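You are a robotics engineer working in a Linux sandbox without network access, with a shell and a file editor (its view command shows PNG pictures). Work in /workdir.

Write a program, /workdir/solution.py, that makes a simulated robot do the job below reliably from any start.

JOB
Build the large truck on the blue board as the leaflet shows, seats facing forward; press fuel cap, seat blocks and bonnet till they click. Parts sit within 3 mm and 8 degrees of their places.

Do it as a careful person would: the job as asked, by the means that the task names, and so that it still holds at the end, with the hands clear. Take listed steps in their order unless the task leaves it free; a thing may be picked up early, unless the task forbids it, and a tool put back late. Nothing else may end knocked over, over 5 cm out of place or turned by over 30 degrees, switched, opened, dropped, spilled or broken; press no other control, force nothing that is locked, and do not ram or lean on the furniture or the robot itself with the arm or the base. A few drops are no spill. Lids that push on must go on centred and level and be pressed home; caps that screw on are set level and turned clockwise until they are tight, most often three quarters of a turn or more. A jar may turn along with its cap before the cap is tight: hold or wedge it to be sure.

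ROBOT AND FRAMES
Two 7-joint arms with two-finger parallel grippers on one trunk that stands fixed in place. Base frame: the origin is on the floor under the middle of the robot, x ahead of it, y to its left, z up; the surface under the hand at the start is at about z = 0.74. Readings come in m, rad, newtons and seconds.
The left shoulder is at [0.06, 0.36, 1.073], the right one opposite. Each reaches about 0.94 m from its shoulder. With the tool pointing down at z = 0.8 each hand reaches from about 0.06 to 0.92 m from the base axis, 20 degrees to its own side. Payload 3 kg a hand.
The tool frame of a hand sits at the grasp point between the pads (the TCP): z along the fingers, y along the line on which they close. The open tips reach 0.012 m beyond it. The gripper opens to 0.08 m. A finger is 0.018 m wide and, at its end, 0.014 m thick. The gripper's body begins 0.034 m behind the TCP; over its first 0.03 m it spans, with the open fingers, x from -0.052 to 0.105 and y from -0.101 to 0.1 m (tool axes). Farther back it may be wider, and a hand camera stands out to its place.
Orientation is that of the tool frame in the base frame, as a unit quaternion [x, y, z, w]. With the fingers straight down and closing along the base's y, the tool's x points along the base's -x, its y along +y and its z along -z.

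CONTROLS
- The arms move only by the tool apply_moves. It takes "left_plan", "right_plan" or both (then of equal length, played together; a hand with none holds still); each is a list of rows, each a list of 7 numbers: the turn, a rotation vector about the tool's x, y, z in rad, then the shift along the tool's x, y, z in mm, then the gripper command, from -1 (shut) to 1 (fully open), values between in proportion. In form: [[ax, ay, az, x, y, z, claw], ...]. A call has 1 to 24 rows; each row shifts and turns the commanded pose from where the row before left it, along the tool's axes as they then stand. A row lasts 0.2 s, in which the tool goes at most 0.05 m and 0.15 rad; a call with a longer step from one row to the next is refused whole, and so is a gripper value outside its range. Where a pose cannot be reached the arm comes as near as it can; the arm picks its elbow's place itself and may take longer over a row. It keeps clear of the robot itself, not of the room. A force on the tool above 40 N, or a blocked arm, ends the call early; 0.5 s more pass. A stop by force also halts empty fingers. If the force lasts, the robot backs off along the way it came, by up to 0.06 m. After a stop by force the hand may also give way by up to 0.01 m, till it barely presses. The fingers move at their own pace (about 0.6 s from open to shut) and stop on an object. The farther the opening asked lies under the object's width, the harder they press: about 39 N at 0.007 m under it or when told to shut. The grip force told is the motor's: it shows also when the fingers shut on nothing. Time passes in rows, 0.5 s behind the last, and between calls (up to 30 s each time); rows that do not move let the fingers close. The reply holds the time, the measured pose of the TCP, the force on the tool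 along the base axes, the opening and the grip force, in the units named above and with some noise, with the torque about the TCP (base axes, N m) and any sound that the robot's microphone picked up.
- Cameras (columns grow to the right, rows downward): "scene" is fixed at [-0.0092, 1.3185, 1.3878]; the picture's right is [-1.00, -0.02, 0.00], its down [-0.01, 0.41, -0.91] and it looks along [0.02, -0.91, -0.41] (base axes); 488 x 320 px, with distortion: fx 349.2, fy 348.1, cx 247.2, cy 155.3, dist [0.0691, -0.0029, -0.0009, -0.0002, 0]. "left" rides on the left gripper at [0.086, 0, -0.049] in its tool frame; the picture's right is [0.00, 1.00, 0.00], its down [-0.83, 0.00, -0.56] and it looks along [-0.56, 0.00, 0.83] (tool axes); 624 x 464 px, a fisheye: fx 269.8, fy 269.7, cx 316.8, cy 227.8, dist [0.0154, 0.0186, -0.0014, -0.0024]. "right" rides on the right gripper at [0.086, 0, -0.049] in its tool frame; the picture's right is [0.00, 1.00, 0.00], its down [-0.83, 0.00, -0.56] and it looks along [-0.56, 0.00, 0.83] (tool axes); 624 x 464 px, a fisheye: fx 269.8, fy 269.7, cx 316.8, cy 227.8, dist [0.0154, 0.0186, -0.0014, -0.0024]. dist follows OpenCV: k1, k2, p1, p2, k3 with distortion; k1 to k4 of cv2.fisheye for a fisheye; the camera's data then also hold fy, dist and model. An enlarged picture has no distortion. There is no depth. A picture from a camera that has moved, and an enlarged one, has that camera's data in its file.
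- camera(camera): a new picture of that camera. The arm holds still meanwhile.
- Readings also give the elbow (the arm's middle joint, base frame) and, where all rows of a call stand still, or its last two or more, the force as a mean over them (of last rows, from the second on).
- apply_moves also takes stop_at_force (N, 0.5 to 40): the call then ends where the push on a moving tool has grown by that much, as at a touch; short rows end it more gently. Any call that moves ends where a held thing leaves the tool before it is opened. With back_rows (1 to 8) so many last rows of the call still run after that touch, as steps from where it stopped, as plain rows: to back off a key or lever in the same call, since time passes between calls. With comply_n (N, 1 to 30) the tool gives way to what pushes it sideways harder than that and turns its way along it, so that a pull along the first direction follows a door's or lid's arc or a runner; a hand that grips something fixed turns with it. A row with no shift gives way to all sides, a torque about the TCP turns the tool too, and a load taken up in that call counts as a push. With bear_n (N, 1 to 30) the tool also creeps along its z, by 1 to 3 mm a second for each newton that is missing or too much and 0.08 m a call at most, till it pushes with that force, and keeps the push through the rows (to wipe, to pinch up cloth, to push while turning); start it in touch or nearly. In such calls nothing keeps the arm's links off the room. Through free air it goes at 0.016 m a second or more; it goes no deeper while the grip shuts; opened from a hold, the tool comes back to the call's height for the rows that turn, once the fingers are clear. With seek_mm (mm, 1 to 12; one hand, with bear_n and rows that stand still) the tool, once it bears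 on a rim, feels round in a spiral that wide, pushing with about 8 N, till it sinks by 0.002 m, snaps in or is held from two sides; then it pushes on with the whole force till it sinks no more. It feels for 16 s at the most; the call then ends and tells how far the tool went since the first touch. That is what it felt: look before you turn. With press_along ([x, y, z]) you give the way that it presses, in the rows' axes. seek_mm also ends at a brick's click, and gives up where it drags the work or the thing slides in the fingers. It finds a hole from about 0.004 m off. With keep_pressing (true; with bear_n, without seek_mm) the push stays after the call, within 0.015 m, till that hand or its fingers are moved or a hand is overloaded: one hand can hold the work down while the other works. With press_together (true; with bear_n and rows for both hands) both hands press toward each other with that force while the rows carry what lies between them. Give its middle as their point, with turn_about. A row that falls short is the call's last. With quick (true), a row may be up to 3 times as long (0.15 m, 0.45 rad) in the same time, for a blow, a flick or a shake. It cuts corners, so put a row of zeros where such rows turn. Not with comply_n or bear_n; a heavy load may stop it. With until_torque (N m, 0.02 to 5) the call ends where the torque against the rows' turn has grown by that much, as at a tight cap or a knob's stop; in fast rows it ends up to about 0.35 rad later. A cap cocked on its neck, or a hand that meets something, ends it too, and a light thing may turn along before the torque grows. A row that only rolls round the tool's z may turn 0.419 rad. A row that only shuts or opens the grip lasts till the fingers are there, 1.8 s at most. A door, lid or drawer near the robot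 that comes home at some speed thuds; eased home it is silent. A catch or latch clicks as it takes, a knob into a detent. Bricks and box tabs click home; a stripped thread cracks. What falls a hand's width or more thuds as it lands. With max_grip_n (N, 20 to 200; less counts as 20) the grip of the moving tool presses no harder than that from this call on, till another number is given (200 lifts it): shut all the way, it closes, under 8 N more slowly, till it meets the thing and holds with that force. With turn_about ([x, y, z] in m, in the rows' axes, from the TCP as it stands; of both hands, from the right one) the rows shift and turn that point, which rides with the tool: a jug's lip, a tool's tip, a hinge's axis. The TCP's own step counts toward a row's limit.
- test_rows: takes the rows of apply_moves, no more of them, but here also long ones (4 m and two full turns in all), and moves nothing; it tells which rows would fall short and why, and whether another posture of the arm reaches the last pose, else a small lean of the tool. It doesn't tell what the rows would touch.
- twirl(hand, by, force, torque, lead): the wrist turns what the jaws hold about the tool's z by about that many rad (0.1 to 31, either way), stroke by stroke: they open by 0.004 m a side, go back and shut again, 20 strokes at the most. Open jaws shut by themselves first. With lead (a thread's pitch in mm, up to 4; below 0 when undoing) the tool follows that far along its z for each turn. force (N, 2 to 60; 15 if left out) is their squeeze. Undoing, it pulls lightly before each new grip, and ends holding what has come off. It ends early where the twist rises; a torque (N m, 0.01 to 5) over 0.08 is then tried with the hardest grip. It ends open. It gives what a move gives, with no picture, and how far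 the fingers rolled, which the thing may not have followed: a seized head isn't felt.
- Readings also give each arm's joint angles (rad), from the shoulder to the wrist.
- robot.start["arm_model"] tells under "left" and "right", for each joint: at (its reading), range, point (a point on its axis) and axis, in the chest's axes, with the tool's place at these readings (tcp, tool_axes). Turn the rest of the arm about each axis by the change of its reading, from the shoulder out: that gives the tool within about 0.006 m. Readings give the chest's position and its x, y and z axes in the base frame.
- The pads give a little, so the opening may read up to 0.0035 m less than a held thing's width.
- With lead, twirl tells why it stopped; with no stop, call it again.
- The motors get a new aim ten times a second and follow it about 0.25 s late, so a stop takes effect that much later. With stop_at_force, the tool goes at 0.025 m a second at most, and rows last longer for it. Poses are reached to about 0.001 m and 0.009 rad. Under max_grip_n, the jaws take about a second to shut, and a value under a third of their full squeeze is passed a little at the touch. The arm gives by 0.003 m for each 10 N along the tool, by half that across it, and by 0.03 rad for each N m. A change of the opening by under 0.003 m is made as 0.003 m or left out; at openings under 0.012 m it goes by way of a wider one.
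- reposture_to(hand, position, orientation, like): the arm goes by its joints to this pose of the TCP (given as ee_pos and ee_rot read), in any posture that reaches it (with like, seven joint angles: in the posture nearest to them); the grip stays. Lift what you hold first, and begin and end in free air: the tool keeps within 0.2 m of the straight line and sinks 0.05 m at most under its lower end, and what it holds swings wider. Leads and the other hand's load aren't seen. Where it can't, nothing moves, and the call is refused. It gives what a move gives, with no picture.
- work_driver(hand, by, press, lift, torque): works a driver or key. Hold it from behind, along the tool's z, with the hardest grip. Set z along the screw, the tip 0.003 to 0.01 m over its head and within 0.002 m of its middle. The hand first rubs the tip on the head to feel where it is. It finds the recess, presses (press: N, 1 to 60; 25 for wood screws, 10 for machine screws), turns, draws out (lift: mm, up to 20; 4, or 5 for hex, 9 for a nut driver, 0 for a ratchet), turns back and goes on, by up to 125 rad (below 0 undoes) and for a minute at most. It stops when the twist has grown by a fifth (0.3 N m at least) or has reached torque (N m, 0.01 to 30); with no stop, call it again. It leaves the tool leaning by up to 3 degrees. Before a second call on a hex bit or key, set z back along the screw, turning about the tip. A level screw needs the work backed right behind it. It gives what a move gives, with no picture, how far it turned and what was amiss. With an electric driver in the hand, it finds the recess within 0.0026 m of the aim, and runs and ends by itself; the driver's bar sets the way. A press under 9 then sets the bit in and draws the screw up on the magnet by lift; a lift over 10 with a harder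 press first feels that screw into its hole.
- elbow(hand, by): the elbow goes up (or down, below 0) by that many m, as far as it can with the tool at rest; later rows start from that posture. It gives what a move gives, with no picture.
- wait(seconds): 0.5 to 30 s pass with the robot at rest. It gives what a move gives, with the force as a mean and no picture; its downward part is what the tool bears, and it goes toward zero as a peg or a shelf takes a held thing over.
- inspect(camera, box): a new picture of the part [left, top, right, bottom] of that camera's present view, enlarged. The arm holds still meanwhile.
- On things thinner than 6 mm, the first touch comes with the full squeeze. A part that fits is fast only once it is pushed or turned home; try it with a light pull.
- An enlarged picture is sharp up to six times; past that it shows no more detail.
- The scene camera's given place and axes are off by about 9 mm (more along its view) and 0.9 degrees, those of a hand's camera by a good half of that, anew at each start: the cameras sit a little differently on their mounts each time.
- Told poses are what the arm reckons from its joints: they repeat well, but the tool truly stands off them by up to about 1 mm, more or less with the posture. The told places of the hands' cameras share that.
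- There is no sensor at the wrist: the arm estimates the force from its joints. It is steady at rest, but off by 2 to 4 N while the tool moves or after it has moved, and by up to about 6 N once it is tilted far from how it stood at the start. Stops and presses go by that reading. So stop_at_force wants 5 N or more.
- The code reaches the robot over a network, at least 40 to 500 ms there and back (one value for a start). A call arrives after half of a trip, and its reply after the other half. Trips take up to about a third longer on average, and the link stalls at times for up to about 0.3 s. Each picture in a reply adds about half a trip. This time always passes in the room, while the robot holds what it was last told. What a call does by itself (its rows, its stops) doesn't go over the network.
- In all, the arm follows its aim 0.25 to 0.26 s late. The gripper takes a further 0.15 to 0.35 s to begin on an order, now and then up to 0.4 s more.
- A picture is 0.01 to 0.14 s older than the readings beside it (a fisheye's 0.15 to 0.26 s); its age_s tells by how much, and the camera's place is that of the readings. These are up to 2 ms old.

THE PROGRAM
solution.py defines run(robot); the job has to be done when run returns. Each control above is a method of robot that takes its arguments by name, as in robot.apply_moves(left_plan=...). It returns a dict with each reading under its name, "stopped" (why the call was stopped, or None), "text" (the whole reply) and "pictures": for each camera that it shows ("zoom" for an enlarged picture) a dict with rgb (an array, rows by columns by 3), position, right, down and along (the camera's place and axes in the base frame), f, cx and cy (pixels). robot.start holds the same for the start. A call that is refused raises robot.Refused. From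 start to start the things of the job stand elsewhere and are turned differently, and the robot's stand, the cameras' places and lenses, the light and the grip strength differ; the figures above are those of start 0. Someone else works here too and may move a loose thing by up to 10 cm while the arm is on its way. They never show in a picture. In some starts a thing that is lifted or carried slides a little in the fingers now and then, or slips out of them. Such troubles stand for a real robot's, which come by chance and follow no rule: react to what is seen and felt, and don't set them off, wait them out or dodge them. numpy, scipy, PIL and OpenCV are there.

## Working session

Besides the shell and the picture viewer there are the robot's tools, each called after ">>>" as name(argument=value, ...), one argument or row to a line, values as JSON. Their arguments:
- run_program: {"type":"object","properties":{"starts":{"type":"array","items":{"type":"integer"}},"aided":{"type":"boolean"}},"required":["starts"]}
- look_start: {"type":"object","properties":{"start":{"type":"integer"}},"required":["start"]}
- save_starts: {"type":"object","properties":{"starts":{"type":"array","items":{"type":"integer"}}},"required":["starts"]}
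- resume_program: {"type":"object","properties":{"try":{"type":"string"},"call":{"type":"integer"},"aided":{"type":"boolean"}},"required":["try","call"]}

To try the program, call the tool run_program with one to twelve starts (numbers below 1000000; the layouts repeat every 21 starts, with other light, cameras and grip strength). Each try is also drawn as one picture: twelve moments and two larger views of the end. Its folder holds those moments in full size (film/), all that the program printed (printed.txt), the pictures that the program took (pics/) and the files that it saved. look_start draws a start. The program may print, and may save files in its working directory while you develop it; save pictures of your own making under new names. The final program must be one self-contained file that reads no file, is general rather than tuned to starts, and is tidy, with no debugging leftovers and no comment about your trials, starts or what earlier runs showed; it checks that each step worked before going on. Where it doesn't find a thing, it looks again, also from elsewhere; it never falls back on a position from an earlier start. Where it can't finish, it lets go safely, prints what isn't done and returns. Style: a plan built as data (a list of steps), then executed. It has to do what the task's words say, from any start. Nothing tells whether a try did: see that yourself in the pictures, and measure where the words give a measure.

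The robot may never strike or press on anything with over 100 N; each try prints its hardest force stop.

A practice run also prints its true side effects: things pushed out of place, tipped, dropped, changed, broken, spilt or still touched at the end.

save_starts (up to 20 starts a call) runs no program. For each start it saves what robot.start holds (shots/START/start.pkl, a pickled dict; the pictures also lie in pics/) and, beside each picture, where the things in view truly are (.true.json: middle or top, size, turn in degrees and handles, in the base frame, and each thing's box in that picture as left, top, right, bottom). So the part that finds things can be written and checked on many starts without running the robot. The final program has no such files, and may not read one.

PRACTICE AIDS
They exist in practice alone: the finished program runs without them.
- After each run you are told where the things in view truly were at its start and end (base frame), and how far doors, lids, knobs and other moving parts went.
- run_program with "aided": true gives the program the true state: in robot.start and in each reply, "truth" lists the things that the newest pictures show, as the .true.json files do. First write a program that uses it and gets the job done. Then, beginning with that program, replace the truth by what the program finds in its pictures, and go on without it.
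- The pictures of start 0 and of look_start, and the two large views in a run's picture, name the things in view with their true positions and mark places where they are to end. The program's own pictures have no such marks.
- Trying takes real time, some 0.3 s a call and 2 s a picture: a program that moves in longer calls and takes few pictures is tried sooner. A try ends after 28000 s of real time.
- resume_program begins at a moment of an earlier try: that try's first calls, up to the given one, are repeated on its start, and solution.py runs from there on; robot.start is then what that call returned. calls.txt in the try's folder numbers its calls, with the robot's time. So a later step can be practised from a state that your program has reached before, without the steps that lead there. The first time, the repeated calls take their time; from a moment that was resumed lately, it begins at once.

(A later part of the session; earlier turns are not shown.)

```bash
cd /workdir; cat src/j_plan.py; cat src/b_models.py
```

```text
# ---------------------------------------------------------------- the plan

@dataclass(eq=False)
class Step:
    """One part to be fitted, with its place in the truck's frame.

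    Until it is just over its place the part keeps off a close neighbour by a swerve along the truck.
    """
    kind: str
    place: np.ndarray
    clicks: bool = False
    swerve: float = 0.0
    then_review: bool = False

    @property
    def places(self):
        """All the poses that fill the place equally well."""
        return self.place @ SYMMETRIES[self.kind]


PLAN = [
    Step("fuel cap", at(-88, -51, 66), clicks=True),
    *(Step("seat block", at(x, y, 32), clicks=True) for x, y in POCKETS),
    Step("dashboard", at(51, 0, 32)),
    *(Step("seat", at(x, y, 50)) for x, y in POCKETS),
    Step("engine", at(106, 0, 46)),
    Step("bonnet", at(106.1, 0, 60.5), clicks=True),
    Step("back panel", at(-66.05, 0, 48)),
    Step("windscreen", at(66.05, 0, 48)),
    *(Step("door", at(x, y, 32), swerve=-np.sign(x) * 1.5 * MM, then_review=(x, y) == DOORWAYS[-1])
      for x, y in DOORWAYS),
    Step("roof", at(0, 0, 100.6)),
    Step("spare tyre", at(-107, 0, 54), then_review=True),
]
MOST_ATTEMPTS = 12


def part_in_place(scene, step):
    """The part that lies in a step's place, else None."""
    return next((part for part in scene.lying(step.kind) if is_in_place(scene, step, part.pose)), None)


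def open_steps(scene):
    parts = [part_in_place(scene, step) for step in PLAN]
    return [step for step, part in zip(PLAN, parts) if part is None or not part.built]


def fetch(scene, step):
    """Picks up a part for a step and returns the move that will take it to its place."""
    for _ in range(4):
        parts, target = [part for part in scene.lying(step.kind) if not part.built], scene.truck @ step.place
        if not parts:
            raise Trouble(f"no {step.kind} is to be seen")
        parts.sort(key=lambda part: (norm(part.centre - target[:3, 3]) > 0.06, part.failures, -part.centre[2]))
        part = scene.current = next((part for part in parts[:-1] if best_move(scene, part, step.places)), parts[-1])
        views = measure(scene, part)
        move = best_move(scene, part, step.places)
        if move is not None and (part.failures % 3 < 2 or stand_of(scene, part) is not None):
            log("move", move.cost, [(g.arm.hand, round(g.width * 1e3), rep(g.grasp).round()) for g in move.grips])  #dev
            pick_up(scene, move.grips[0], part, views)
            return move
        make_room(scene, part, views)
        part.failures += part.failures % 3 == 2
    raise Trouble(f"there is no way to bring the {step.kind} to its place")


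def move_in_hand(scene, step):
    """A way to go on with a part that is still in a hand, if that makes sense; else the part is laid down."""
    for arm in scene.arms:
        if arm.load:
            if arm.load.kind == step.kind and arm.load.failures < (5 if step.kind in STAND_POSES else 2):
                move = onward_move(scene, arm, step.places)
                if move is not None:
                    return move
            put_down(scene, arm)
    return None


def review(scene):
    """Looks over the parts that nothing holds fast in the truck; one that has been knocked counts as loose again."""
    steps = [step for step in PLAN if not step.clicks and step not in open_steps(scene)]
    cab, views = moved(scene.truck, 70 * MM * UP), []
    for side in SIDES if steps else ():
        way = scene.truck[:3, :3] @ unit(np.array([-0.4, 0.45, 0]) * side + UP)
        views += views_from(scene, way, [cab], 0.26, 0.125)
    for step in steps:
        part = part_in_place(scene, step)
        shown = sum(len(visible_edges(view, part.shape, part.pose, scene.obstacles(part))) for view in views)
        log("review", part.kind, shown / len(part.shape.points))  #dev
        if shown > 0.3 * len(part.shape.points):
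            part.built = False
            confirm(scene, part, step, views)
            count_as_built(scene, part, step)


def regain(scene):
    """After trouble: finds out what the hands still hold, frees them and looks for what is lost."""
    for arm in scene.arms:
        arm.ease_off()
        if arm.load and not arm.grips(arm.width):
            if arm.other.load is not arm.load:
                arm.load.lose(arm.pose[:3, 3])
            arm.load = arm.hold = None
    if not scene.free_arms():
        let_go(scene.arms[0])
    for arm in sorted(scene.arms, key=lambda arm: -arm.pose[2, 3]):
        if arm.load:
            draw_up(arm, scene.way_up(arm))
        else:
            scene.rise_clear(arm)
    for part in scene.lost():
        if part.last_seen is not None and part.pose is None:
            point, part.last_seen = part.last_seen, None
            search_near(scene, point)


def carry_out(scene, step, after_trouble):
    """One attempt at a step. Its part may be in place already if the last attempt only seemed to fail."""
    part = part_in_place(scene, step)
    if part is not None and not step.clicks:
        confirm(scene, part, step)
        count_as_built(scene, part, step)
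    else:
        move = move_in_hand(scene, step)
        if move is None and after_trouble:
            review(scene)
        deliver(scene, move or fetch(scene, step), step)
    if step.then_review:
        review(scene)


def build(scene):
    """Works on the first step that is open, until none is or that step has been tried too often."""
    attempts, after_trouble = collections.Counter(), False
    while open_steps(scene) and attempts[open_steps(scene)[0]] < MOST_ATTEMPTS:
        step = open_steps(scene)[0]
        attempts[step] += 1
        if attempts[step] == 1: checkpoint(scene, "s%d" % PLAN.index(step)); log("=== STEP", PLAN.index(step), step.kind)  #dev
        if attempts[step] > 1: log("--- again", PLAN.index(step), step.kind)  #dev
        try:
            if after_trouble:
                regain(scene)
            else:
                for arm in scene.arms:
                    arm.misses.clear()
            if attempts[step] in (2, 5) and any(part.kind == step.kind for part in scene.lost()):
                survey(scene)
            carry_out(scene, step, after_trouble)
            after_trouble = False
        except SETBACKS as trouble:
            print(f"{step.kind}: {trouble}")
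            log("Trouble", trouble, traceback.format_exc() if "refused" in str(trouble) or not isinstance(trouble, Trouble) else "")  #dev
            after_trouble = True
            if scene.current is not None:
                scene.current.failures += 1


def withdraw(scene):
    """Lays down whatever is still held and takes both hands out of the way."""
    for action in (put_down, Scene.rise_clear, Scene.park):
        for arm in scene.arms:
            try:
                if arm.load or action is not put_down:
                    action(scene, arm)
            except SETBACKS as trouble:
                print(f"withdrawing: {trouble}")


def run(robot):
    scene = Scene(robot)
    try:
        calibrate(scene)
        survey(scene)
    except SETBACKS as trouble:
        print(f"Nothing is built: {trouble}")
        return
    build(scene)
    withdraw(scene)
    remaining = open_steps(scene)
    print("Not done: " + ", ".join(step.kind for step in remaining) if remaining else "The truck is built.")


# ---------------------------------------------------------------- the kit
# Sizes are in millimetres. The truck's frame lies on the board under the truck's middle,
# with x toward its front and y to its left.

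POCKETS = [(x, y) for x in (-38.0, 10.0) for y in (28.0, -28.0)]
DOORWAYS = [(x, y) for y in (57.5, -57.5) for x in (-28.0, 28.0)]
DOOR_STANDS = [(x, y) for x in (-245.0, -355.0) for y in (20.0, 85.0)]
SEAT_STANDS = [(x, -145.0) for x in (-140.0, -75.0, -10.0, 55.0)]
JAMBS = ((52.7, 55.2), (59.8, 62))
TABLE_LEVEL, TABLE_EDGE = -5.0, -226.0


def around(centre, half):
    return centre - half, centre + half


def truck_shape():
    pockets = [(around(x, 14.2), around(y, 15.2)) for x, y in POCKETS] + [((43.8, 58.2), 42.2)]
    solids = [box(60.4, 62, (20, 32)), *pierced(60.4, 55.2, (32, 37), pockets),
              box((71.6, 144.7), 40.6, (25, 44)), *pierced((71.6, 144.7), 40.6, (44, 66), [((71.6, 140.7), 36.9)]),
              *pierced((79.1, 132.8), 21.9, (44, 51), [((83.7, 128.2), 17.25)]),
              box((-144.7, -71.6), 40.6, (25, 54)),
              *pierced((-144.7, -71.6), 40.6, (54, 66), [((-140.7, -71.6), 36.9)]),
              lathe((5, 53), (5, 67), (3.8, 70), pose=at(-107)),
              lathe((4.5, 66), (4.5, 71), (3.7, 72.5), pose=at(-88, -51))]
    for end in SIDES:
        solids += pierced((60.4 * end, 71.6 * end), 62, (48, 66), [((63.8 * end, 68.3 * end), 52.1)])
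        solids += [box((60.4 * end, 71.6 * end), 62, (20, 48)), box((144.7 * end, 151 * end), 58, (22, 30))]
        for side in SIDES:
            solids += [box((71.6 * end, 144.7 * end), (40.6 * side, 62 * side), (58, 66)),
                       lathe((27, -10), (27, 10), pose=at(107 * end, 51 * side, 27, roll=90)),
                       box((53.3 * end, 60.4 * end), (55.2 * side, 59.8 * side), (32, 62))]
            solids += [box((49.3 * end, 60.4 * end), (a * side, b * side), (37, 62)) for a, b in JAMBS]
    for side in SIDES:
        solids += [box(60.4, (59.8 * side, 62 * side), (32, 37)), box(2.8, (55.2 * side, 59.8 * side), (32, 62))]
        solids += [box(6.8, (a * side, b * side), (37, 62)) for a, b in JAMBS]
    return Shape(solids, spacing=3.0)


def stands_shape():
    solids = []
    for x, y in SEAT_STANDS:
        solids += pierced(18, 15, (0, 10), [(3.4, 7.4)], at(x, y))
    for x, y in DOOR_STANDS:
        solids += pierced(30, 7, (0, 10), [(25.6, 2.2)], at(x, y))
    for x in (-300.0, -377.0):
        solids += pierced(7, 57, (0, 10), [(2.4, 52.2)], at(x, -110))
    solids += pierced(12, 47, (0, 10), [(7.2, 42.2)], at(-230, -110))
    return Shape(solids, spacing=3.0)


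BOARD_X, BOARD_Y = (-430.0, 430.0), (-200.0, 130.0)
TRUCK = truck_shape()
STANDS = stands_shape()
BOARD = Shape([box(BOARD_X, BOARD_Y, (TABLE_LEVEL, 0))], spacing=12.0)
LEAFLET = Shape([layers((212, (-3, 175), 0), (212, (145, 175), 265))], spacing=20.0)
LEAFLET_ZONE = Shape([layers((700, (155, 500), TABLE_LEVEL), (700, (305, 500), 262))], spacing=100.0)


def panel_shape(facing, windows):
    """A panel whose wings point along x times facing."""
    solids = [box(2, 52, (0, 58))]
    for side in SIDES:
        solids += [box(2, (52 * side, 60 * side), (16, 58)),
                   box((2 * facing, 11 * facing), (55 * side, 60 * side), (16, 58))]
    marks = [edge for side in SIDES for y, z in windows for edge in window(2 * side, y, z, side)]
    return Shape(solids, marks, colour="wood")


def window(x, y, z, side, swap=False):
    """The straight parts of a rounded window frame on an upright face."""
    (y0, y1), (z0, z1) = span(y), span(z)
    lines = [[(x, y0 + 4, level), (x, y1 - 4, level)] for level in (z0, z1)]
    lines += [[(x, edge, z0 + 4), (x, edge, z1 - 4)] for edge in (y0, y1)]
    order = [1, 0, 2] if swap else [0, 1, 2]
    return [edge for line in lines
            for edge in outline(np.array(line)[:, order], np.array([side, 0, 0])[order], closed=False)]


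SHAPES = {
    "door": Shape([box(25, 2, (0, 72))], colour="wood",
                  marks=[edge for side in SIDES for edge in window(2 * side, 18.8, (41, 66), side, swap=True)]),
    "back panel": panel_shape(1, [(20, (35, 50.5))]),
    "windscreen": panel_shape(-1, [((3, 47), (24, 52)), ((-47, -3), (24, 52))]),
    "seat": Shape([box(15, 16, (0, 8.8), bevel=2), box((-15, -8), 16, (8.8, 36.8), bevel=2),
                   box((-14.6, -8.8), 8, (36.8, 44.8), bevel=1.7), box(3, 7, (-9.1, 0))],
                  spacing=1.5, colour="green"),
    "fuel cap": Shape([lathe((8.4, 0), (8.4, 12.8), (7.3, 14))], circle(4.8, 0, -1), 1.5, "red"),
    "spare tyre": Shape([lathe((26.6, 0), (26.6, 20))], colour="grey",
                        marks=circle(14.5, 19) + circle(14.5, 1, -1)),
    "dashboard": Shape([layers((6, 41, 0), (7, 42, 1), (7, 42, 26.2)), box((-9, 7), 44, (26.2, 42.3), bevel=2),
                        lathe((11.6, -0.5), (11.6, 0.5), pose=at(-15.5, 28, 42.2, pitch=-65))], colour="grey"),
    "engine": Shape([box(22, 17, (0, 13.3)), lathe((7.5, 13.3), (7.5, 18.5))]
                    + [box(20.2, (8 * side, 16.3 * side), (12, 18.4), bevel=1.5) for side in SIDES], colour="grey"),
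    "roof": Shape([layers((72, 64, 0), (72, 64, 7.8), (68, 60, 10.2)), lathe((20, 10.2), (20, 22.2))],
                  spacing=3.0, colour="wood"),
    "bonnet": Shape([box(34, 36.5, (0, 6.5)), layers((34.6, 44, 6.5), (34.6, 44, 8.3), (32, 41.4, 10.7)),
                     box(20, 15, (9, 21), bevel=1.5)], colour="wood"),
    "seat block": Shape([layers((12.8, 13.8, 0), (14, 15, 1.2), (14, 15, 9)),
                         *pierced(14, 15, (9, 17.7), [(3.3, 7.3)])], spacing=1.5, colour="wood"),
}
COUNTS = {kind: 4 if kind in ("seat block", "seat", "door") else 1 for kind in SHAPES}
STAND_POSES = {"door": [at(x, y) for x, y in DOOR_STANDS],
               "back panel": [at(-300, -110)], "windscreen": [at(-377, -110)]}
QUARTER_TURNS = Rotation.create_group("O").as_matrix()
LEANS = np.array([at(pitch=tilt) for tilt in (0, -4.5, 4.5)])
SPINS = [at(yaw=yaw) for yaw in range(0, 360, 15)]
SYMMETRIES = {kind: np.array(SPINS[::12] if kind in ("seat block", "engine", "bonnet", "door", "roof") else SPINS[:1])
              for kind in SHAPES}
SYMMETRIES["fuel cap"] = np.array(SPINS)
SYMMETRIES["spare tyre"] = np.array(SPINS + [spin @ at(z=20, roll=180) for spin in SPINS])


def apart(kind, pose, other):
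    """How far a part's corners would have to move between two poses that may differ by a symmetry."""
    corners = np.array(list(itertools.product(*zip(SHAPES[kind].low, SHAPES[kind].high))))
    return norm(moved(pose @ SYMMETRIES[kind], corners) - moved(other, corners)).max(1).min()
```

```bash
cd /workdir; sed -n 1,215p src/i_skills.py
```

```text
# ---------------------------------------------------------------- taking a part

def stand_of(scene, part):
    """The upright pose of a part that is in its stand, else None."""
    stands = [scene.site @ pose for pose in STAND_POSES.get(part.kind, ())]
    return next((stand for stand in stands if norm(moved(stand, part.shape.centre) - part.centre) < 9 * MM), None)


def refit(scene, part, views):
    """Brings a lying part's pose up to date; it counts as lost if the newest view should show it and does not.

    A part in its stand is taken to be upright: the fingers right it, and only then does it slide out.
    """
    if len(visible_edges(views[-1], part.shape, part.pose, scene.obstacles(part))) < 0.1 * len(part.shape.points):
        log("HIDDEN", part.kind)  #dev
        return
    stand = stand_of(scene, part)
    result = best_fit(scene, views[-1:], part, [part.pose] if stand is None else stand @ LEANS)
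    log("refit", part.kind, result.score, result.pose is not None and difference(result.pose, part.pose) * 1e3)  #dev
    if result.score < FAIR_FIT:
        part.lose(part.centre)
        raise Trouble(f"the {part.kind} was not where it had been")
    if len(views) > 1 and stand is None:
        result = fit(views, part.shape, part.pose, scene.obstacles(part), 2.5 * MM, slack=(4 * MM, 0.2))
        log("  joint", result.score, difference(result.pose, part.pose) * 1e3, rep(inverse(scene.site) @ result.pose))  #dev
    part.pose = result.pose
    stand = stand_of(scene, part)
    part.pose = result.pose if stand is None else stand


def tell_way_up(scene, part, views):
    """Tries a part on its other sides, which may look much alike, and keeps the pose that explains most."""
    shape, starts = part.shape, [part.pose]
    for turn in QUARTER_TURNS:
        pose = part.pose @ frame(shape.centre - turn @ shape.centre, turn)
        bottom, new_bottom = (moved(each, shape.corners)[:, 2].min() for each in (part.pose, pose))
        pose = shifted(pose, (bottom - new_bottom) * UP)
        if all(apart(part.kind, pose, other) > 3 * MM for other in starts):
            starts.append(pose)
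    fits = [fit(views, shape, pose, scene.obstacles(part), 3 * MM, (3 * MM, 0.15)) for pose in starts]
    explained = np.array([(result.score - FAIR_FIT) * result.count for result in fits])
    if explained.max() > 1.1 * max(0, explained[0]) + 5:
        log("OTHER WAY UP", part.kind, explained, rep(inverse(scene.site) @ fits[explained.argmax()].pose))  #dev
        part.pose = fits[explained.argmax()].pose


def measure(scene, part):
    """Looks at a lying part, from two sides unless it is in its stand, and returns the views."""
    views = [close_look(scene, part)]
    refit(scene, part, views)
    if stand_of(scene, part) is None:
        views.append(close_look(scene, part, unit(views[0].eye - part.centre)))
        tell_way_up(scene, part, views)
        refit(scene, part, views)
    return views


def close_on(grip, part, pose):
    """Goes in from the stand-off and shuts the fingers on a part at a pose."""
    arm, goal = grip.arm, pose @ grip.grasp
    arm.feel(goal, force=10, step=5 * MM, via=backed(goal, STANDOFF - 4 * MM))
    if arm.is_at(goal, 2.5 * MM):
        arm.shut_on(grip.width)
        slip = difference(inverse(goal) @ arm.pose, np.eye(4)) * [1, 0, 1, 0, 1, 0]
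        log("closed", arm.opening * 1e3, grip.width * 1e3, slip * 1e3, arm.reading("grip_force"))  #dev
        if arm.grips(grip.width) and arm.opening < grip.width + grip.extra + 2.5 * MM:
            arm.load, arm.width, part.pose = part, grip.width, None
            arm.hold = inverse(grip.grasp @ nudge(slip, np.zeros(3)))
            return
        arm.open_to(grip.gape)
    arm.misses.append(goal)
    arm.glide(backed(arm.pose, STANDOFF))
    raise Trouble(f"the {arm.hand} hand did not get hold of the {part.kind}")


def let_go(arm, gap=RELEASE_GAP):
    """Opens the fingers a little and draws them back."""
    arm.open_to(max(NARROWEST, max(arm.width, arm.opening) + gap))
    arm.load = arm.hold = None
    arm.feel(backed(arm.pose, 15 * MM), force=15, step=5 * MM)
    arm.glide(backed(arm.pose, STANDOFF - 15 * MM))


def draw_up(arm, height):
    """Lifts a held part by feel. If it sticks it is set back and let go, so that nothing is lifted with it."""
    part, start = arm.load, arm.pose
    stopped = height > MM and arm.feel(shifted(start, height * UP), force=min(18, 9 + 2 * part.failures), step=3 * MM)
    if not arm.grips(arm.width):
        raise Trouble(f"the {part.kind} slipped out of the fingers")
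    if stopped:
        arm.feel(start, step=2 * MM)
        part.pose = arm.load_pose
        let_go(arm)
        raise Trouble(f"the {part.kind} stuck")


def pick_up(scene, grip, part, views):
    arm = grip.arm
    arm.open_to(grip.gape)
    scene.travel(arm, backed(part.pose @ grip.grasp, STANDOFF))
    refit(scene, part, [*views, scene.look(arm, part.centre, field_for(part))])
    part.taken_from = part.pose
    close_on(grip, part, part.pose)
    shift = way_from_under(scene, arm)
    if shift is not None:
        log("from under", shift * 1e3)  #dev
        arm.feel(shifted(arm.pose, shift + 1.5 * MM * UP), step=3 * MM)
    draw_up(arm, scene.way_up(arm))


def put_down(scene, arm):
    """Lays what a hand holds on a free spot of the board."""
    part, place = arm.load, free_place(scene, arm)
    if place is None:
        raise Trouble(f"there is no free spot for the {part.kind}")
    log("put down", part.kind, rep(inverse(scene.site) @ place))  #dev
    scene.travel(arm, shifted(place, 12 * MM * UP) @ inverse(arm.hold))
    arm.feel(shifted(place, -6 * MM * UP) @ inverse(arm.hold), step=2.5 * MM)
    part.pose = arm.load_pose
    let_go(arm, 2 * APPROACH_GAP)
    scene.rise_clear(arm)


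def push(scene, part, arm, first, last):
    """Slides a part along with the shut fingertips, and finds it again."""
    log("push", part.kind, arm.hand, rep(inverse(scene.site) @ first), difference(last, first)[:3] * 1e3)  #dev
    arm.open_to(0)
    scene.travel(arm, first)
    arm.feel(last, step=4 * MM)
    part.pose = shifted(part.pose, arm.pose[:3, 3] - first[:3, 3])
    arm.glide(shifted(arm.pose, 6 * MM * unit(first[:3, 3] - last[:3, 3])), settle=0)
    scene.rise_clear(arm)
    point, part.pose = part.centre, None
    search_near(scene, point)


def make_room(scene, part, views):
    """Lifts a part that is hard to get at into the open; else moves a neighbour away, or pushes the part out."""
    grip = any_grip(scene, part)
    if grip is not None:
        log("aside", part.kind, grip.arm.hand, grip.width * 1e3, grip.extra * 1e3, rep(grip.grasp).round())  #dev
        pick_up(scene, grip, part, views)
        put_down(scene, grip.arm)
        return
    neighbours = [other for other in scene.lying() if other is not part and not other.built
                  and norm(other.centre - part.centre) < other.shape.radius + 0.12
                  and stand_of(scene, other) is None and any_grip(scene, other)]
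    neighbours.sort(key=lambda other: norm(other.centre - part.centre))
    in_the_way = [other for other in neighbours if any_grip(scene, part, other)]
    way_out = None if in_the_way else best_push(scene, part)
    if way_out is not None:
        push(scene, part, *way_out)
    elif neighbours:
        neighbour = (in_the_way + neighbours)[0]
        make_room(scene, neighbour, measure(scene, neighbour))
    else:
        raise Trouble(f"there is no way to grasp the {part.kind}")


# ---------------------------------------------------------------- a part in the hand

HOLD_SPREAD = np.array([1.0 * MM, 0.5 * MM, 1.0 * MM, 0.012, 0.03, 0.012])
SLIDES = np.array([at(x, 0, z, pitch=pitch) for pitch in (0, -9, 9, -20, 20)
                   for x, z in ((0, 0), (0, 4), (0, 8), (0, -4), (4, 0), (-4, 0), (5, 5), (-5, 5))])


def fit_load(scene, arm, views):
    """Learns from views how the part sits in the fingers, searching wider if it seems to have slid."""
    part, axes = arm.load, np.kron(np.eye(2), arm.pose[:3, :3])
    obstacles, slack = scene.obstacles(part), axes / HOLD_SPREAD ** 2 @ axes.T
    result = fit(views, part.shape, arm.load_pose, obstacles, 3 * MM, slack)
    log("load", part.kind, result.score, result.count, difference(inverse(arm.pose) @ result.pose, arm.hold) * 1e3)  #dev
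    if result.score < 0.3 or apart(part.kind, result.pose, arm.load_pose) > 2.5 * MM:
        starts = arm.pose @ SLIDES @ arm.hold
        slid = max((fit(views, part.shape, start, obstacles, 4 * MM, slack / 9) for start in starts),
                   key=lambda other: other.score)
        log("  slid?", slid.score, slid.count, difference(inverse(arm.pose) @ slid.pose, arm.hold) * 1e3)  #dev
        result = slid if slid.score > 1.1 * result.score else result
    if result.score > 0.7 * FAIR_FIT:
        arm.hold = inverse(arm.pose) @ result.pose


def post_observer(scene, arm, unlike=None):
    """Puts the free hand's camera where it sees the held part from the side; tells whether that worked."""
    shape, pose, relief = arm.load.shape, arm.load_pose, scene.relief()
    points, centre = moved(pose, shape.points[::max(1, len(shape.points) // 60)]), moved(pose, shape.centre)

    def rate(eyes):
        shows, sight = relief.shows(points, eyes), unit(eyes - centre)
        for body, place in arm.bodies():
            near, far = moved(inverse(place), points), moved(inverse(place), eyes)
            shows &= ~np.array([body.hides(near, eye, 0.0) for eye in far])
        same = 0 if unlike is None else 6 * np.maximum(0, sight @ unlike - 0.6) / 0.4
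        edge_on = np.interp(np.abs(sight @ arm.pose[:3, 1]), (0, 0.35, 1), (9, 3.25, 0))
        return 8 * (1 - shows.mean(1)) + edge_on + same

    try:
        scene.take_vantage([arm.other], centre, 0.27, rate)
    except Trouble:
        return False
    return True


def views_of(scene, arm, part, pose, observed):
    """Views of a part from a hand and from the observing hand, both true to the truck."""
    centre = moved(pose, part.shape.centre)
    views = [scene.look(arm.other, centre, field_for(part) + 0.02)] if observed else []
    truck, own = scene.truck, scene.look(arm, centre, field_for(part))
    for view in views:
        view.pose = scene.truck @ inverse(truck) @ view.pose
        view.blockers = arm.other.blockers()
    return [*views, own]
```

```bash
cd /workdir; sed -n 215,420p src/i_skills.py
```

```text
def pass_over(scene, move):
    """Hands the part from the first grip to the second."""
    (giver, taker), part = move.grips, move.part
    taker.arm.open_to(taker.gape)
    scene.travel(giver.arm, move.meeting @ inverse(giver.arm.hold))
    scene.travel(taker.arm, backed(giver.arm.load_pose @ taker.grasp, RUN_UP), gaps=[10 * MM])
    taker.arm.glide(backed(giver.arm.load_pose @ taker.grasp, STANDOFF + 0.01))
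    views = views_of(scene, taker.arm, part, giver.arm.load_pose, observed=True)
    fit_load(scene, giver.arm, views)
    result = fit(views[-1:], part.shape, giver.arm.load_pose, [], 2 * MM, slack=(MM, 0.004))
    log("pass", result.score, result.count, difference(result.pose, giver.arm.load_pose) * 1e3)  #dev
    held = Grip(giver.arm, inverse(giver.arm.hold), giver.width)
    has_slid = apart(part.kind, giver.arm.hold, inverse(giver.grasp)) > 2.5 * MM
    if has_slid and not share_part(held, taker.grasp[None], np.array([taker.width])):
        taker.arm.glide(backed(taker.arm.pose, 0.06))
        raise Trouble(f"the {part.kind} slid in the fingers")
    close_on(taker, part, result.pose)
    let_go(giver.arm)
    giver.arm.glide(backed(giver.arm.pose, 0.06))


# ---------------------------------------------------------------- fitting a part

MISFITS = np.array([at(), at(z=3), at(z=6), *(at(z=3, pitch=tilt * side) for tilt in (9, 20, 32) for side in SIDES),
                    *(at(z=3, roll=9 * side) for side in SIDES)])


def clear_height(scene, arm, target, margin):
    """How high over its target a held part and the fingers are clear of everything, by a margin in millimetres."""
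    heights, skin = np.arange(0, 0.1, MM), moved(arm.hold, arm.load.shape.skin)
    tools = shifted(target @ inverse(arm.hold), heights[:, None] * UP)
    points = moved(tools, np.vstack([scene.hand_points(arm), skin]))
    return heights[np.argmax(scene.relief().room(points) >= margin)]


class Insertion:
    """Brings a held part into its place, which is given in the truck's frame."""

    def __init__(self, scene, arm, place, step):
        self.scene, self.arm, self.part, self.place = scene, arm, arm.load, place
        self.clicks, self.swerve = step.clicks, step.swerve
        self.first_hold, self.observed = arm.hold, False
        self.clear, mouth = (clear_height(scene, arm, self.target, margin) for margin in (4, 1))
        self.entry = mouth + 3 * MM if mouth < self.clear - 15 * MM else self.clear

    @property
    def target(self):
        return self.scene.truck @ self.place

    @property
    def height(self):
        return self.arm.load_pose[2, 3] - self.target[2, 3]

    def tool(self, height):
        swerve = self.scene.truck[:3, 0] * self.swerve * (height > self.entry + MM)
        return shifted(self.target, height * UP + swerve) @ inverse(self.arm.hold)

    def sight(self):
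        arm = self.arm
        fit_load(self.scene, arm, views_of(self.scene, arm, self.part, arm.load_pose, self.observed))
        log("line up", difference(arm.load_pose, self.target) * 1e3)  #dev
        if apart(self.part.kind, arm.hold, self.first_hold) > 4 * MM:
            if np.isinf(stance_costs(self.scene.relief(), self.tool(MM)[None], np.array([arm.width + RELEASE_GAP]))):
                raise Trouble(f"the {self.part.kind} slid in the fingers")

    def line_up(self, height):
        """Looks and corrects while coming down, so that the joints do not reverse before the part enters."""
        for _ in range(3):
            self.arm.feel(self.tool(height), via=self.tool(height + 6 * MM))
            self.sight()
            if self.arm.is_at(self.tool(height), 1.6 * MM):
                return
            self.arm.glide(self.tool(max(self.height, height + 10 * MM)), settle=0)

    def is_in(self):
        log("height", difference(self.arm.load_pose, self.target) * 1e3, self.arm.reading("force"))  #dev
        return self.height < 3.5 * MM or self.arm.has_clicked() if self.clicks else self.height < 2.5 * MM

    def lower(self, may_seek):
        """Comes down until the part touches, if need be again a little to either side; tells whether it has gone in."""
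        arm = self.arm
        arm.feel(self.tool(-5 * MM), force=6, step=1.5 * MM, via=self.tool(self.entry - 1.5 * MM))
        if not self.is_in():
            arm.feel(shifted(arm.pose, -(self.height + 5 * MM) * UP), force=11, step=MM)
        for aside in np.outer(SIDES, MM * unit(np.cross(arm.pose[:3, 1], UP))):
            if not self.is_in():
                over, under = (shifted(self.tool(height), aside) for height in (self.height + 3 * MM, -5 * MM))
                arm.feel(under, step=1.5 * MM, via=over)
        if may_seek and not self.is_in():
            arm.seek(9)
            arm.ease_off()
        return self.is_in()

    def run(self):
        """Puts the part in, and presses it if it has to click; tells whether it has clicked."""
        scene, arm = self.scene, self.arm
        scene.travel(arm, self.tool(self.clear + 10 * MM))
        arm.sounds.clear()
        for attempt in range(4):
            if attempt != 1:
                unlike = unit(arm.other.pose[:3, 3] - arm.pose[:3, 3]) if attempt else None
                self.observed = post_observer(scene, arm, unlike)
            self.sight()
            for height in sorted({self.clear, self.entry}, reverse=True):
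                self.line_up(height)
            if self.lower(may_seek=attempt > 0):
                return self.clicks and press(arm)
            draw_up(arm, self.clear + 10 * MM - self.height)
        raise Trouble(f"the {self.part.kind} did not go in")


def press(arm):
    """Presses down slowly, harder each time, until something clicks or slides; tells whether it clicked."""
    start = arm.pose[2, 3]
    for force in (18, 27):
        if not arm.has_clicked() and arm.pose[2, 3] > start - 5 * MM:
            arm.feel(shifted(arm.pose, -(7 * MM + 1.4 * GIVE * force) * UP), force, step=0.8 * MM)
            arm.ease_off()
    return arm.has_clicked()


def press_on_top(scene, part):
    """Presses a part home with the shut fingertips; tells whether it clicked."""
    top = moved(part.pose, np.r_[0, 0, part.shape.high[2]]) + TIP * UP
    rotations = np.array([pointing(yaw, pitch) for yaw in range(0, 360, 30) for pitch in (0, -15, 15)])
    poses, relief = frame(top, rotations), scene.relief(part)
    stance = stance_costs(relief, poses, np.zeros(len(poses)))
    costs = np.array([stance + reach_costs(scene, relief, arm, poses) for arm in scene.arms])
    if np.isinf(costs.min()):
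        return False
    arm, pose = scene.arms[costs.argmin() // len(poses)], poses[costs.argmin() % len(poses)]
    arm.open_to(0)
    scene.travel(arm, shifted(pose, 10 * MM * UP))
    arm.sounds.clear()
    arm.feel(shifted(pose, -8 * MM * UP), step=2 * MM)
    clicked = press(arm)
    scene.rise_clear(arm)
    return clicked


def place_like(scene, step, pose):
    """Of the equally good ways to fill a step's place, the one that is turned most like a pose."""
    return step.places[norm(difference(scene.truck @ step.places, pose)[:, 3:]).argmin()]


def is_in_place(scene, step, pose):
    """Whether a pose is that of a step's place, or just short of its click."""
    targets, centre = scene.truck @ step.places, SHAPES[step.kind].centre
    offset, turn = moved(pose, centre) - moved(targets[0], centre), norm(difference(targets, pose)[:, 3:]).min()
    if step.kind in ("fuel cap", "spare tyre"):
        turn = np.arccos(min(1.0, np.abs(targets[:, :3, 2] @ pose[:3, 2]).max()))
    return norm(offset * [1, 1, 0.55 if step.clicks else 1]) < 2.5 * MM and turn < np.radians(6)


def confirm(scene, part, step, views=None):
    """Makes sure by sight that a part sits in its place. In doubt it looks again from two good sides.

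    A wooden part has to fit better than the others, since the truck's own colour and edges mimic it.
    """
    least = FAIR_FIT * (1.2 if part.shape.colour == "wood" else 0.75)
    for views in [views] * bool(views) + [None]:
        if views is None:
            views = [close_look(scene, part)]
            views.append(close_look(scene, part, unit(views[0].eye - part.centre)))
        target = scene.truck @ place_like(scene, step, part.pose)
        right = best_fit(scene, views, part, [target], 1.5 * MM, (MM, 0.02))
        other = best_fit(scene, views, part, [part.pose, *(target @ MISFITS)], 3 * MM)
        result = other if other.score > 1.15 * right.score else right
        log("CHECK", part.kind, right.score, other.score, result.count, result.pose is not None and difference(result.pose, target) * 1e3)  #dev
        if result.score > least and is_in_place(scene, step, result.pose):
            part.pose = result.pose
            return
    if result.score < least:
        part.lose(part.centre)
        raise Trouble(f"the {part.kind} did not stay in its place")
    part.pose = result.pose
    raise Trouble(f"the {part.kind} sits badly")


def count_as_built(scene, part, step):
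    part.pose, part.built = scene.truck @ place_like(scene, step, part.pose), True


def deliver(scene, move, step):
    """Fits a part that has been picked up, lets go of it and makes sure that it has clicked or sits right."""
    part, arm = move.part, move.grips[-1].arm
    if move.meeting is not None:
        pass_over(scene, move)
    insertion = Insertion(scene, arm, place_like(scene, step, move.target), step)
    clicked = insertion.run()
    part.pose = insertion.target if clicked else arm.load_pose
    part.built = clicked
    let_go(arm)
    views = None if clicked else views_of(scene, arm, part, part.pose, insertion.observed)
    scene.rise_clear(arm)
    if not clicked:
        confirm(scene, part, step, views)
        if step.clicks and not press_on_top(scene, part):
            raise Trouble(f"the {part.kind} did not click")
    count_as_built(scene, part, step)
```

```bash
cd /workdir; cat src/e_scene.py; cat dev/main_exp.py; cat dev/rec.py; cat dev/build.py
```

```text
# ---------------------------------------------------------------- what is where, and moving through it

ARM_GAP = 45 * MM


class Relief:
    """A height map of the scene, kept with several safety margins."""
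    MARGINS = np.array([0, 1, 2, 4, 8, 20])
    SIZE = np.array([900, 1400])

    def __init__(self, site, rasters):
        self.first = np.round(site[:2, 3] / MM).astype(int) - [400, 700]
        self.table = site[2, 3] + TABLE_LEVEL * MM
        self.heights = np.full(self.SIZE, self.table, np.float32)
        for _, top, first in rasters:
            start = first - self.first
            low, high = np.clip(start, 0, self.SIZE), np.clip(start + top.shape, 0, self.SIZE)
            if (high > low).all():
                window = self.heights[low[0]:high[0], low[1]:high[1]]
                np.maximum(window, top[tuple(map(slice, low - start, high - start))], window)
        kernels = [cv2.getStructuringElement(form, (3, 3)) for form in (cv2.MORPH_CROSS, cv2.MORPH_RECT)]
        grown, self.levels = self.heights, []
        for margin in range(1, self.MARGINS[-1] + 1):
            grown = cv2.dilate(grown, kernels[margin % 2])
            if margin in self.MARGINS:
                self.levels.append((grown + 0.8 * margin * MM).ravel())

    def cells(self, points):
        index = (points[..., :2] / MM + 0.5).astype(int) - self.first - (points[..., :2] < 0)
        x, y = (np.clip(index[..., k], 0, self.SIZE[k] - 1) for k in (0, 1))
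        return x * self.SIZE[1] + y

    def height(self, points):
        return self.heights.ravel()[self.cells(points)]

    def shows(self, points, eyes):
        """Which of the points can be seen from each eye."""
        rays = points[:, None] + np.linspace(0.03, 0.6, 30)[:, None] * (eyes[:, None, None] - points[:, None])
        return (self.height(rays) < rays[..., 2]).all(-1)

    def room(self, points):
        """The margin in millimetres that each set of points keeps."""
        cells = self.cells(points)
        return self.MARGINS[sum((level[cells] <= points[..., 2]).all(-1).astype(int) for level in self.levels)]


@dataclass(eq=False)
class Part:
    kind: str
    pose: np.ndarray = None
    taken_from: np.ndarray = None
    last_seen: np.ndarray = None
    built: bool = False
    failures: int = 0
    not_at: tuple = ()

    @property
    def shape(self):
        return SHAPES[self.kind]

    @property
    def centre(self):
        return moved(self.pose, self.shape.centre)

    def lose(self, point):
        self.not_at += () if self.pose is None else (self.pose,)
        self.pose, self.last_seen = None, point


class Scene:
    """The fixed things, the parts and the arms. A part has no pose while it is held or lost."""
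    BALL = LINK_RADIUS * unit(np.array([*np.eye(3), *-np.eye(3), *itertools.product(SIDES, SIDES, [-1])]))

    def __init__(self, robot):
        readings, sounds = dict(robot.start), []
        self.arms = left, right = [Arm(robot, hand, readings, sounds) for hand in ("left", "right")]
        left.other, right.other = right, left
        self.site = self.truck = self.leaflet = self.current = None
        self.parts = [Part(kind) for kind, count in COUNTS.items() for _ in range(count)]
        self.rasters = {}

    def lying(self, kind=None):
        """The parts, or those of one kind, that lie somewhere known."""
        return [part for part in self.parts if part.pose is not None and kind in (None, part.kind)]

    def loose_things(self, without=None):
        """The parts that lie or are held somewhere known, as (shape, pose) pairs."""
        lying = [(part.shape, part.pose) for part in self.lying() if part is not without]
        return lying + [(arm.load.shape, arm.load_pose) for arm in self.arms if arm.load not in (None, without)]

    def lost(self):
        return [part for part in self.parts if part.pose is None and all(part is not arm.load for arm in self.arms)]

    def free_arms(self):
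        return [arm for arm in self.arms if not arm.load]

    def obstacles(self, without=None):
        return [(TRUCK, self.truck), (STANDS, self.site), *self.loose_things(without)]

    def is_on_table(self, points):
        """Whether a part could lie at level positions: not beyond the table's edge or the leaflet's foot."""
        points = np.concatenate([points[..., :2], np.full_like(points[..., :1], self.site[2, 3])], -1)
        possible = moved(inverse(self.site), points)[..., 1] > TABLE_EDGE * MM - 0.01
        if self.leaflet is not None:
            possible &= LEAFLET.distance(moved(inverse(self.leaflet), points)) > 0
        return possible

    def relief(self, *without):
        things = {TRUCK: self.truck, STANDS: self.site, BOARD: self.site}
        things.update({LEAFLET_ZONE: self.site} if self.leaflet is None else {LEAFLET: self.leaflet})
        things.update({part: part.pose for part in self.lying() if part not in without})
        for thing, pose in things.items():
            shape = thing.shape if isinstance(thing, Part) else thing
            if thing not in self.rasters or norm(moved(pose - self.rasters[thing][0], shape.corners)).max() > 0.3 * MM:
                self.rasters[thing] = pose, shape.raster(pose)
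        return Relief(self.site, [self.rasters[thing][1] for thing in things])

    def move_truck(self, pose):
        for part in self.parts:
            if part.built:
                part.pose = pose @ inverse(self.truck) @ part.pose
        self.truck = pose

    @staticmethod
    def hand_points(arm, opening=None):
        """Points on the hand and on what it holds, in the tool's frame."""
        load = [moved(arm.hold, arm.load.shape.hull_points)] if arm.load else []
        return np.vstack([PALM_POINTS, finger_points(arm.opening if opening is None else opening), *load])

    def gap_to_other(self, arm, poses, joints):
        """How near the arm comes to the other one at each pose."""
        other = arm.other
        links, other_links = arm.links(joints), other.links()[0]
        points, other_points = moved(poses, self.hand_points(arm)[::5]), moved(other.pose, self.hand_points(other)[::5])
        gaps = [norm(links[:, :, None] - other_links).min((1, 2)) - 2 * LINK_RADIUS,
                norm(links[:, :, None] - other_points).min((1, 2)) - LINK_RADIUS,
                norm(points[:, :, None] - other_links).min((1, 2)) - LINK_RADIUS]
        bodies = other.bodies() + ([(other.load.shape, other.load_pose)] if other.load else [])
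        return np.min(gaps + [shape.distance(moved(inverse(pose), points)).min(1) for shape, pose in bodies], 0)

    def arm_is_clear(self, arm, joints, relief):
        """For rows of joint angles: whether the arm keeps off the scene and off the other arm's base."""
        links, base = arm.links(joints), arm.other.pivots[0, :2]
        palm = moved(arm.chain(joints)[0], PALM.corners)
        off_base = (norm(links[..., :2] - base).min(1) > 0.205) & (norm(palm[..., :2] - base).min(1) > 0.14)
        return off_base & (relief.room((links[:, :, None] + self.BALL).reshape(len(joints), -1, 3)) >= 20)

    def route(self, arm, goal, gap):
        """Poses that lead up and across to a place over the goal, as low as is safe; None if there are none."""
        start, points, relief = arm.pose, self.hand_points(arm), self.relief()
        first_gap = min(gap, self.gap_to_other(arm, start[None], arm.reading("joint angles")[None])[0] - 10 * MM)
        for lift, inward in itertools.product(np.arange(0, 0.32, 0.025), (0, 0.12, -0.12)):
            level = min(start[2, 3], goal[2, 3]) + lift
            first, last = (shifted(pose, max(0, level - pose[2, 3]) * UP) for pose in (start, goal))
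            across = arm.line(first, last)
            if inward:
                middle = shifted(across[len(across) // 2], (-inward, 0, 0))
                across = arm.line(first, middle) + arm.line(middle, last)
            stretches = zip([first, *across], across)
            checked = np.array([pose for a, b in stretches for pose in [a, *arm.line(a, b, 15 * MM)]])
            if relief.room(moved(checked, points)).min() < 20:
                continue
            rise = arm.line(start, first, 30 * MM) + [first] if first[2, 3] > start[2, 3] + MM else []
            poses = np.array(rise + across + arm.line(last, goal, 25 * MM))
            joints, awkward = arm.solve(poses)
            leaving = norm(poses[:, :3, 3] - start[:3, 3]) < 0.1
            if (np.isfinite(awkward) & self.arm_is_clear(arm, joints, relief) | leaving).all():
                if (self.gap_to_other(arm, poses, joints) > np.where(leaving, first_gap, gap)).all():
                    return rise + across + [last]
        return None

    def sink(self, arm, start, goal):
        """Comes down to a goal from over it, by feel once it is near anything."""
        poses = np.array([start, *arm.line(start, goal, 5 * MM)])
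        near = poses[self.relief().room(moved(poses, self.hand_points(arm))) >= 20].reshape(-1, 4, 4)[-1:]
        for pose in near:
            stopped = not arm.is_at(pose, 2 * MM) and arm.follow([start, *arm.line(start, pose, 20 * MM), pose])
            if stopped:
                return stopped
        return not arm.is_at(goal, 2 * MM) and arm.feel(goal, step=5 * MM)

    def go(self, arm, goal, gap):
        """Takes the tool to a pose in free air if there is a way; tells whether it got there."""
        poses = self.route(arm, goal, gap)
        if poses is None:
            return False
        stopped = arm.follow(poses)
        if not stopped and arm.is_at(poses[-1], 12 * MM):
            sag = arm.links(arm.solve(poses[-1][None])[0])[0, 0, 2] - arm.links()[0, 0, 2]
            if sag > 0.06:
                arm.call("elbow", hand=arm.hand, by=float(sag))
            stopped = self.sink(arm, poses[-1], goal)
        if stopped and not (arm.is_at(goal, 4 * MM) and (not arm.load or arm.grips(arm.width))):
            raise Trouble(f"the {arm.hand} hand was stopped: {stopped}")
        return arm.is_at(goal, 4 * MM)

    def travel(self, arm, goal, gaps=(ARM_GAP,), may_clear=True):
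        """Takes the tool to a pose; the arm is unwound and the other one makes way if that is needed."""
        unwindings, may_clear = 2, may_clear and not arm.other.load
        while True:
            start = arm.pose
            arrived = any(self.go(arm, goal, gap) for gap in gaps)
            if unwindings and arm.is_wound_up(stuck=not arrived and not (may_clear and arm.is_at(start, MM))):
                unwindings = unwindings - 1 if self.unwind(arm) else 0
            elif arrived:
                return
            elif may_clear:
                may_clear, unwindings = False, max(1, unwindings)
                self.park(arm.other)
            else:
                arm.misses.append(goal)
                raise Trouble(f"the {arm.hand} hand has no clear way")

    def home(self, arm):
        return frame((0.42, 0.7 * arm.side, self.site[2, 3] + 0.32), pointing(30 * arm.side))

    def park(self, arm):
        if not arm.is_at(self.home(arm), 0.02):
            self.travel(arm, self.home(arm), (ARM_GAP, 5 * MM), may_clear=False)

    def swing_to(self, arm, pose):
        """Goes by the joints to a pose, in the arm's usual posture, if the way is clear; tells whether it did."""
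        (usual,), (awkward,) = arm.solve(pose[None])
        joints, relief = np.linspace(arm.reading("joint angles"), usual, 40), self.relief()
        poses = arm.chain(joints)[0]
        if np.isinf(awkward) or relief.room(moved(shifted(poses, -0.03 * UP), self.hand_points(arm))).min() < 20:
            return False
        if not self.arm_is_clear(arm, joints, relief).all() or self.gap_to_other(arm, poses, joints).min() < ARM_GAP:
            return False
        told = inverse(arm.error) @ pose
        try:
            arm.call("reposture_to", hand=arm.hand, position=told[:3, 3].tolist(),
                     orientation=Rotation.from_matrix(told[:3, :3]).as_quat().tolist(), like=usual.tolist())
        except Trouble:
            log("swing", traceback.format_exc().splitlines()[-1])  #dev
            return False
        return True

    def unwind(self, arm):
        """Rises until there is room for the arm to swing back into its usual posture; tells whether it has."""
        log("unwind", arm.hand, arm.reading("joint angles"))  #dev
        for _ in range(6):
            if self.swing_to(arm, arm.pose) or self.swing_to(arm, self.home(arm)):
                log("unwound", arm.hand, _, arm.pose[:3, 3], arm.reading("joint angles"))  #dev
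                return True
            if arm.pose[2, 3] < self.site[2, 3] + 0.35:
                arm.glide(shifted(arm.pose, 0.06 * UP))
        return False

    def way_up(self, arm):
        """How far the tool has to rise to be well clear of everything."""
        points = np.vstack([self.hand_points(arm), self.hand_points(arm, FULL_OPENING)])
        heights = np.arange(0, 0.2, 0.005)
        return heights[np.argmax(self.relief().room(moved(shifted(arm.pose, heights[:, None] * UP), points)) >= 20)]

    def rise_clear(self, arm):
        height = self.way_up(arm)
        if height:
            arm.glide(shifted(arm.pose, height * UP), settle=0)

    def look(self, arm, target, radius):
        """A view round a point from where the arm is, set right by the fixed things in it."""
        camera = arm.pose @ arm.mount
        across = unit(np.cross(target - camera[:3, 3], camera[:3, :2].T))
        view = arm.picture(target + radius * np.vstack([across, -across]))
        told = view.pose
        truck = locate(view, self.site, self.truck, self.loose_things(), arm.told[:3, 3])
        if truck.count > 60:
            self.move_truck(truck.pose)
        arm.error = view.pose @ inverse(told)
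        view.blockers = arm.blockers()
        draw_edges(view.fixed_edges, view, [(TRUCK, self.truck), (STANDS, self.site)], 1)
        log("look", arm.hand, truck.score, truck.count, truck.tries, difference(arm.pose, arm.told) * 1e3, (difference(self.truck, self.site) * 1e3)[[0, 1, 5]]); save_view(view, scene=self)  #dev
        return view

    def vantage(self, arms, target, distance, rate):
        """The arm and pose that look at a point best; rate gives the cost of each place for the camera."""
        slants = [(0, 0)] + [(slant, azimuth) for slant in (15, 30, 45, 56, 66) for azimuth in range(0, 360, 30)]
        eyes = target + distance * np.array([at(yaw=azimuth, pitch=slant)[:3, 2] for slant, azimuth in slants])
        rotations = np.array([pointing(yaw, pitch) for yaw in range(0, 360, 30) for pitch in (-35, -15, 0, 20)])
        rated, relief, choices = np.repeat(rate(eyes), len(rotations)), self.relief(), []
        for arm in arms:
            poses = arm.camera_at(eyes[:, None], rotations).reshape(-1, 4, 4)
            sight = unit((inverse(poses @ arm.mount) @ np.r_[target, 1])[:, :3])
            off_centre = np.hypot(sight[:, 0] / 0.55, (sight[:, 1] + 0.22) / 0.36)
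            turn = np.abs(arm.unwound(poses)[1] - arm.unwound(arm.pose)[1])
            cost = rated + 0.5 * off_centre ** 2 + 0.25 * turn + 2 * norm(poses[:, :3, 3] - arm.pose[:3, 3])
            cost += 10 * max(0, -arm.side * target[1])
            index = np.flatnonzero((off_centre < 1) & (sight[:, 2] > 0) & np.isfinite(cost))
            index = index[relief.room(moved(poses[index], self.hand_points(arm)[::3])) >= 20]
            index = index[np.argsort(cost[index])[:250]]
            if len(index):
                joints, awkward = arm.solve(poses[index])
                crowded = self.gap_to_other(arm, poses[index], joints) < ARM_GAP + 15 * MM
                usable = self.arm_is_clear(arm, joints, relief) & (~crowded | (arm.other.load is None))
                cost = np.where(usable, cost[index] + awkward + crowded, np.inf)
                choices.append((cost.min(), arm, poses[index[cost.argmin()]]))
        cost, arm, pose = min(choices, key=lambda choice: choice[0], default=(np.inf, None, None))
        if not np.isfinite(cost):
            raise Trouble("no camera gets a view of the place")
        return arm, pose

    def take_vantage(self, arms, target, distance, rate):
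        """Brings a camera to a good place, farther off if need be, and returns its arm."""
        for farther in (1, 1.2, 1.35):
            try:
                arm, pose = self.vantage(arms, target, farther * distance, rate)
                self.travel(arm, pose)
                return arm
            except Trouble:
                log("no vantage", farther, traceback.format_exc().splitlines()[-1])  #dev
                continue
        raise Trouble("no camera gets a view of the place")

    def view_of(self, target, distance, radius, rate):
        """Takes a view from a good place with a free hand."""
        return self.look(self.take_vantage(self.free_arms(), target, distance, rate), target, radius)
import warnings; warnings.filterwarnings("ignore", "Gimbal")
def run(robot):
    scene = begin(robot)
    try:
        if not STATE:
            calibrate(scene); checkpoint(scene, "cal")
            survey(scene)
        build(scene)
        log("=== STEP 20 end")
        withdraw(scene)
    except Exception as e:
        print(repr(e)); log(traceback.format_exc())
    print("%d built, t %.0f real %.0f cpu %.0f" % (sum(p.built for p in scene.parts), Recorder.t, time.time() - _T0, time.process_time()))


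# ================================================================ DEV ONLY
import pickle, time, traceback, base64, zlib
_T0 = time.time()
_LOG = open("log.txt", "w")
def log(*a):
    print("[%d %.0fs]" % (Recorder.calls, Recorder.t), *[np.round(x, 2) if isinstance(x, (np.ndarray, float)) else x for x in a], file=_LOG, flush=True)
np.set_printoptions(precision=2, suppress=True, linewidth=200)
def rep(p):
    return np.r_[p[:3, 3] * 1e3, Rotation.from_matrix(p[:3, :3]).as_euler("ZYX", degrees=True)]

class Recorder:
    calls = 0; t = 0.0
    def __init__(self, robot):
        self.robot = robot; self.start = robot.start; self.Refused = robot.Refused
        self.file = open("replies.pkl", "wb"); self.dump("start", {}, robot.start)
    def dump(self, name, kw, reply):
        r = dict(reply)
        if r.get("pictures"):
            r["pictures"] = {k: dict(p, rgb=cv2.imencode(".png", p["rgb"], [cv2.IMWRITE_PNG_COMPRESSION, 1])[1]) for k, p in r["pictures"].items()}
        pickle.dump((name, kw, r), self.file); self.file.flush()
    def __getattr__(self, name):
        def call(**kw):
            try:
                reply = getattr(self.robot, name)(**kw)
            except self.robot.Refused as e:
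                self.dump(name, kw, {"refused": str(e)}); log("REFUSED", name, e); raise
            Recorder.calls += 1; Recorder.t = reply.get("t", Recorder.t)
            self.dump(name, kw, reply)
            return reply
        return call

def _names():
    d = {id(s): k for k, s in SHAPES.items()}
    d.update({id(globals()[k]): k for k in ("TRUCK", "STANDS", "BOARD", "PALM", "FINGER", "LEAFLET", "PALM_FRONT")})
    return d
def state_of(scene):
    return dict(site=scene.site, truck=scene.truck, leaflet=scene.leaflet, readings={k: v for k, v in scene.arms[0].readings.items() if k not in ("pictures", "arm_model")},
                parts=[dict(p.__dict__) for p in scene.parts], calls=Recorder.calls,
                arms=[dict({k: getattr(a, k) for k in ("mount", "mount_error", "error", "white", "aim_opening", "hold", "width")}, load=a.load and scene.parts.index(a.load)) for a in scene.arms])
def restore(scene, st, readings=False):
    scene.site, scene.leaflet, scene.truck = st["site"], st["leaflet"], st.get("truck", st["site"])
    if readings: scene.arms[0].readings.update(st["readings"])
    for p, d in zip(scene.parts, st["parts"]): p.__dict__.update(d)
    for a, d in zip(scene.arms, st["arms"]):
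        a.__dict__.update(d); a.load = None if d["load"] is None else scene.parts[d["load"]]
def checkpoint(scene, name):
    pickle.dump(state_of(scene), open("cp_%s.pkl" % name, "wb")); log("checkpoint", name)
def save_view(view, name=None, scene=None):
    n = _names()
    pickle.dump(dict(call=Recorder.calls, pose=view.pose, white=view.white, blockers=[(n[id(s)], p) for s, p in view.blockers], state=scene and state_of(scene)), open("view_%s.pkl" % (name or Recorder.calls), "wb"))
"""build.py final | build.py dev/main_x.py [checkpoint.pkl]"""
import sys, glob, base64, zlib, pickle
src=''.join(open(f).read() for f in sorted(glob.glob('/workdir/src/*.py')))
if sys.argv[1]=='final':
    src=''.join(l for l in src.splitlines(True) if not l.rstrip().endswith('#dev'))
else:
    src+=open('/workdir/dev/rec.py').read()
    if len(sys.argv)>2:
        st=pickle.load(open(sys.argv[2],'rb')); st['start']=pickle.load(open(sys.argv[2].rsplit('/',1)[0]+'/start_small.pkl','rb')); print('resume at call',st['calls'])
        src+='\nSTATE=pickle.loads(zlib.decompress(base64.b64decode(%r)))\n'%base64.b64encode(zlib.compress(pickle.dumps(st)))
    else: src+='\nSTATE=None\n'
    src+='''
def begin(robot):
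    if STATE:
        Recorder.calls = STATE["calls"]; open("first.txt", "w").write(str(Recorder.calls))
        start = dict(STATE["start"]); start.update({k: v for k, v in STATE["readings"].items()}); start.update({k: v for k, v in robot.start.items() if k not in ("pictures", "arm_model")})
        start["pictures"] = {k: dict(p, rgb=np.zeros(p["rgb"], np.uint8)) for k, p in start["pictures"].items()}
        rec = Recorder(robot); rec.start = start
        pickle.dump(STATE["start"], open("start_small.pkl", "wb"))
        scene = Scene(rec); restore(scene, STATE)
        return scene
    pickle.dump(dict(robot.start, pictures={k: dict(p, rgb=p["rgb"].shape) for k, p in robot.start["pictures"].items()}), open("start_small.pkl", "wb"))
    return Scene(Recorder(robot))
'''+open(sys.argv[1]).read()
compile(src,'solution.py','exec'); open('/workdir/solution.py','w').write(src); print(len(src.splitlines()),'lines')
```

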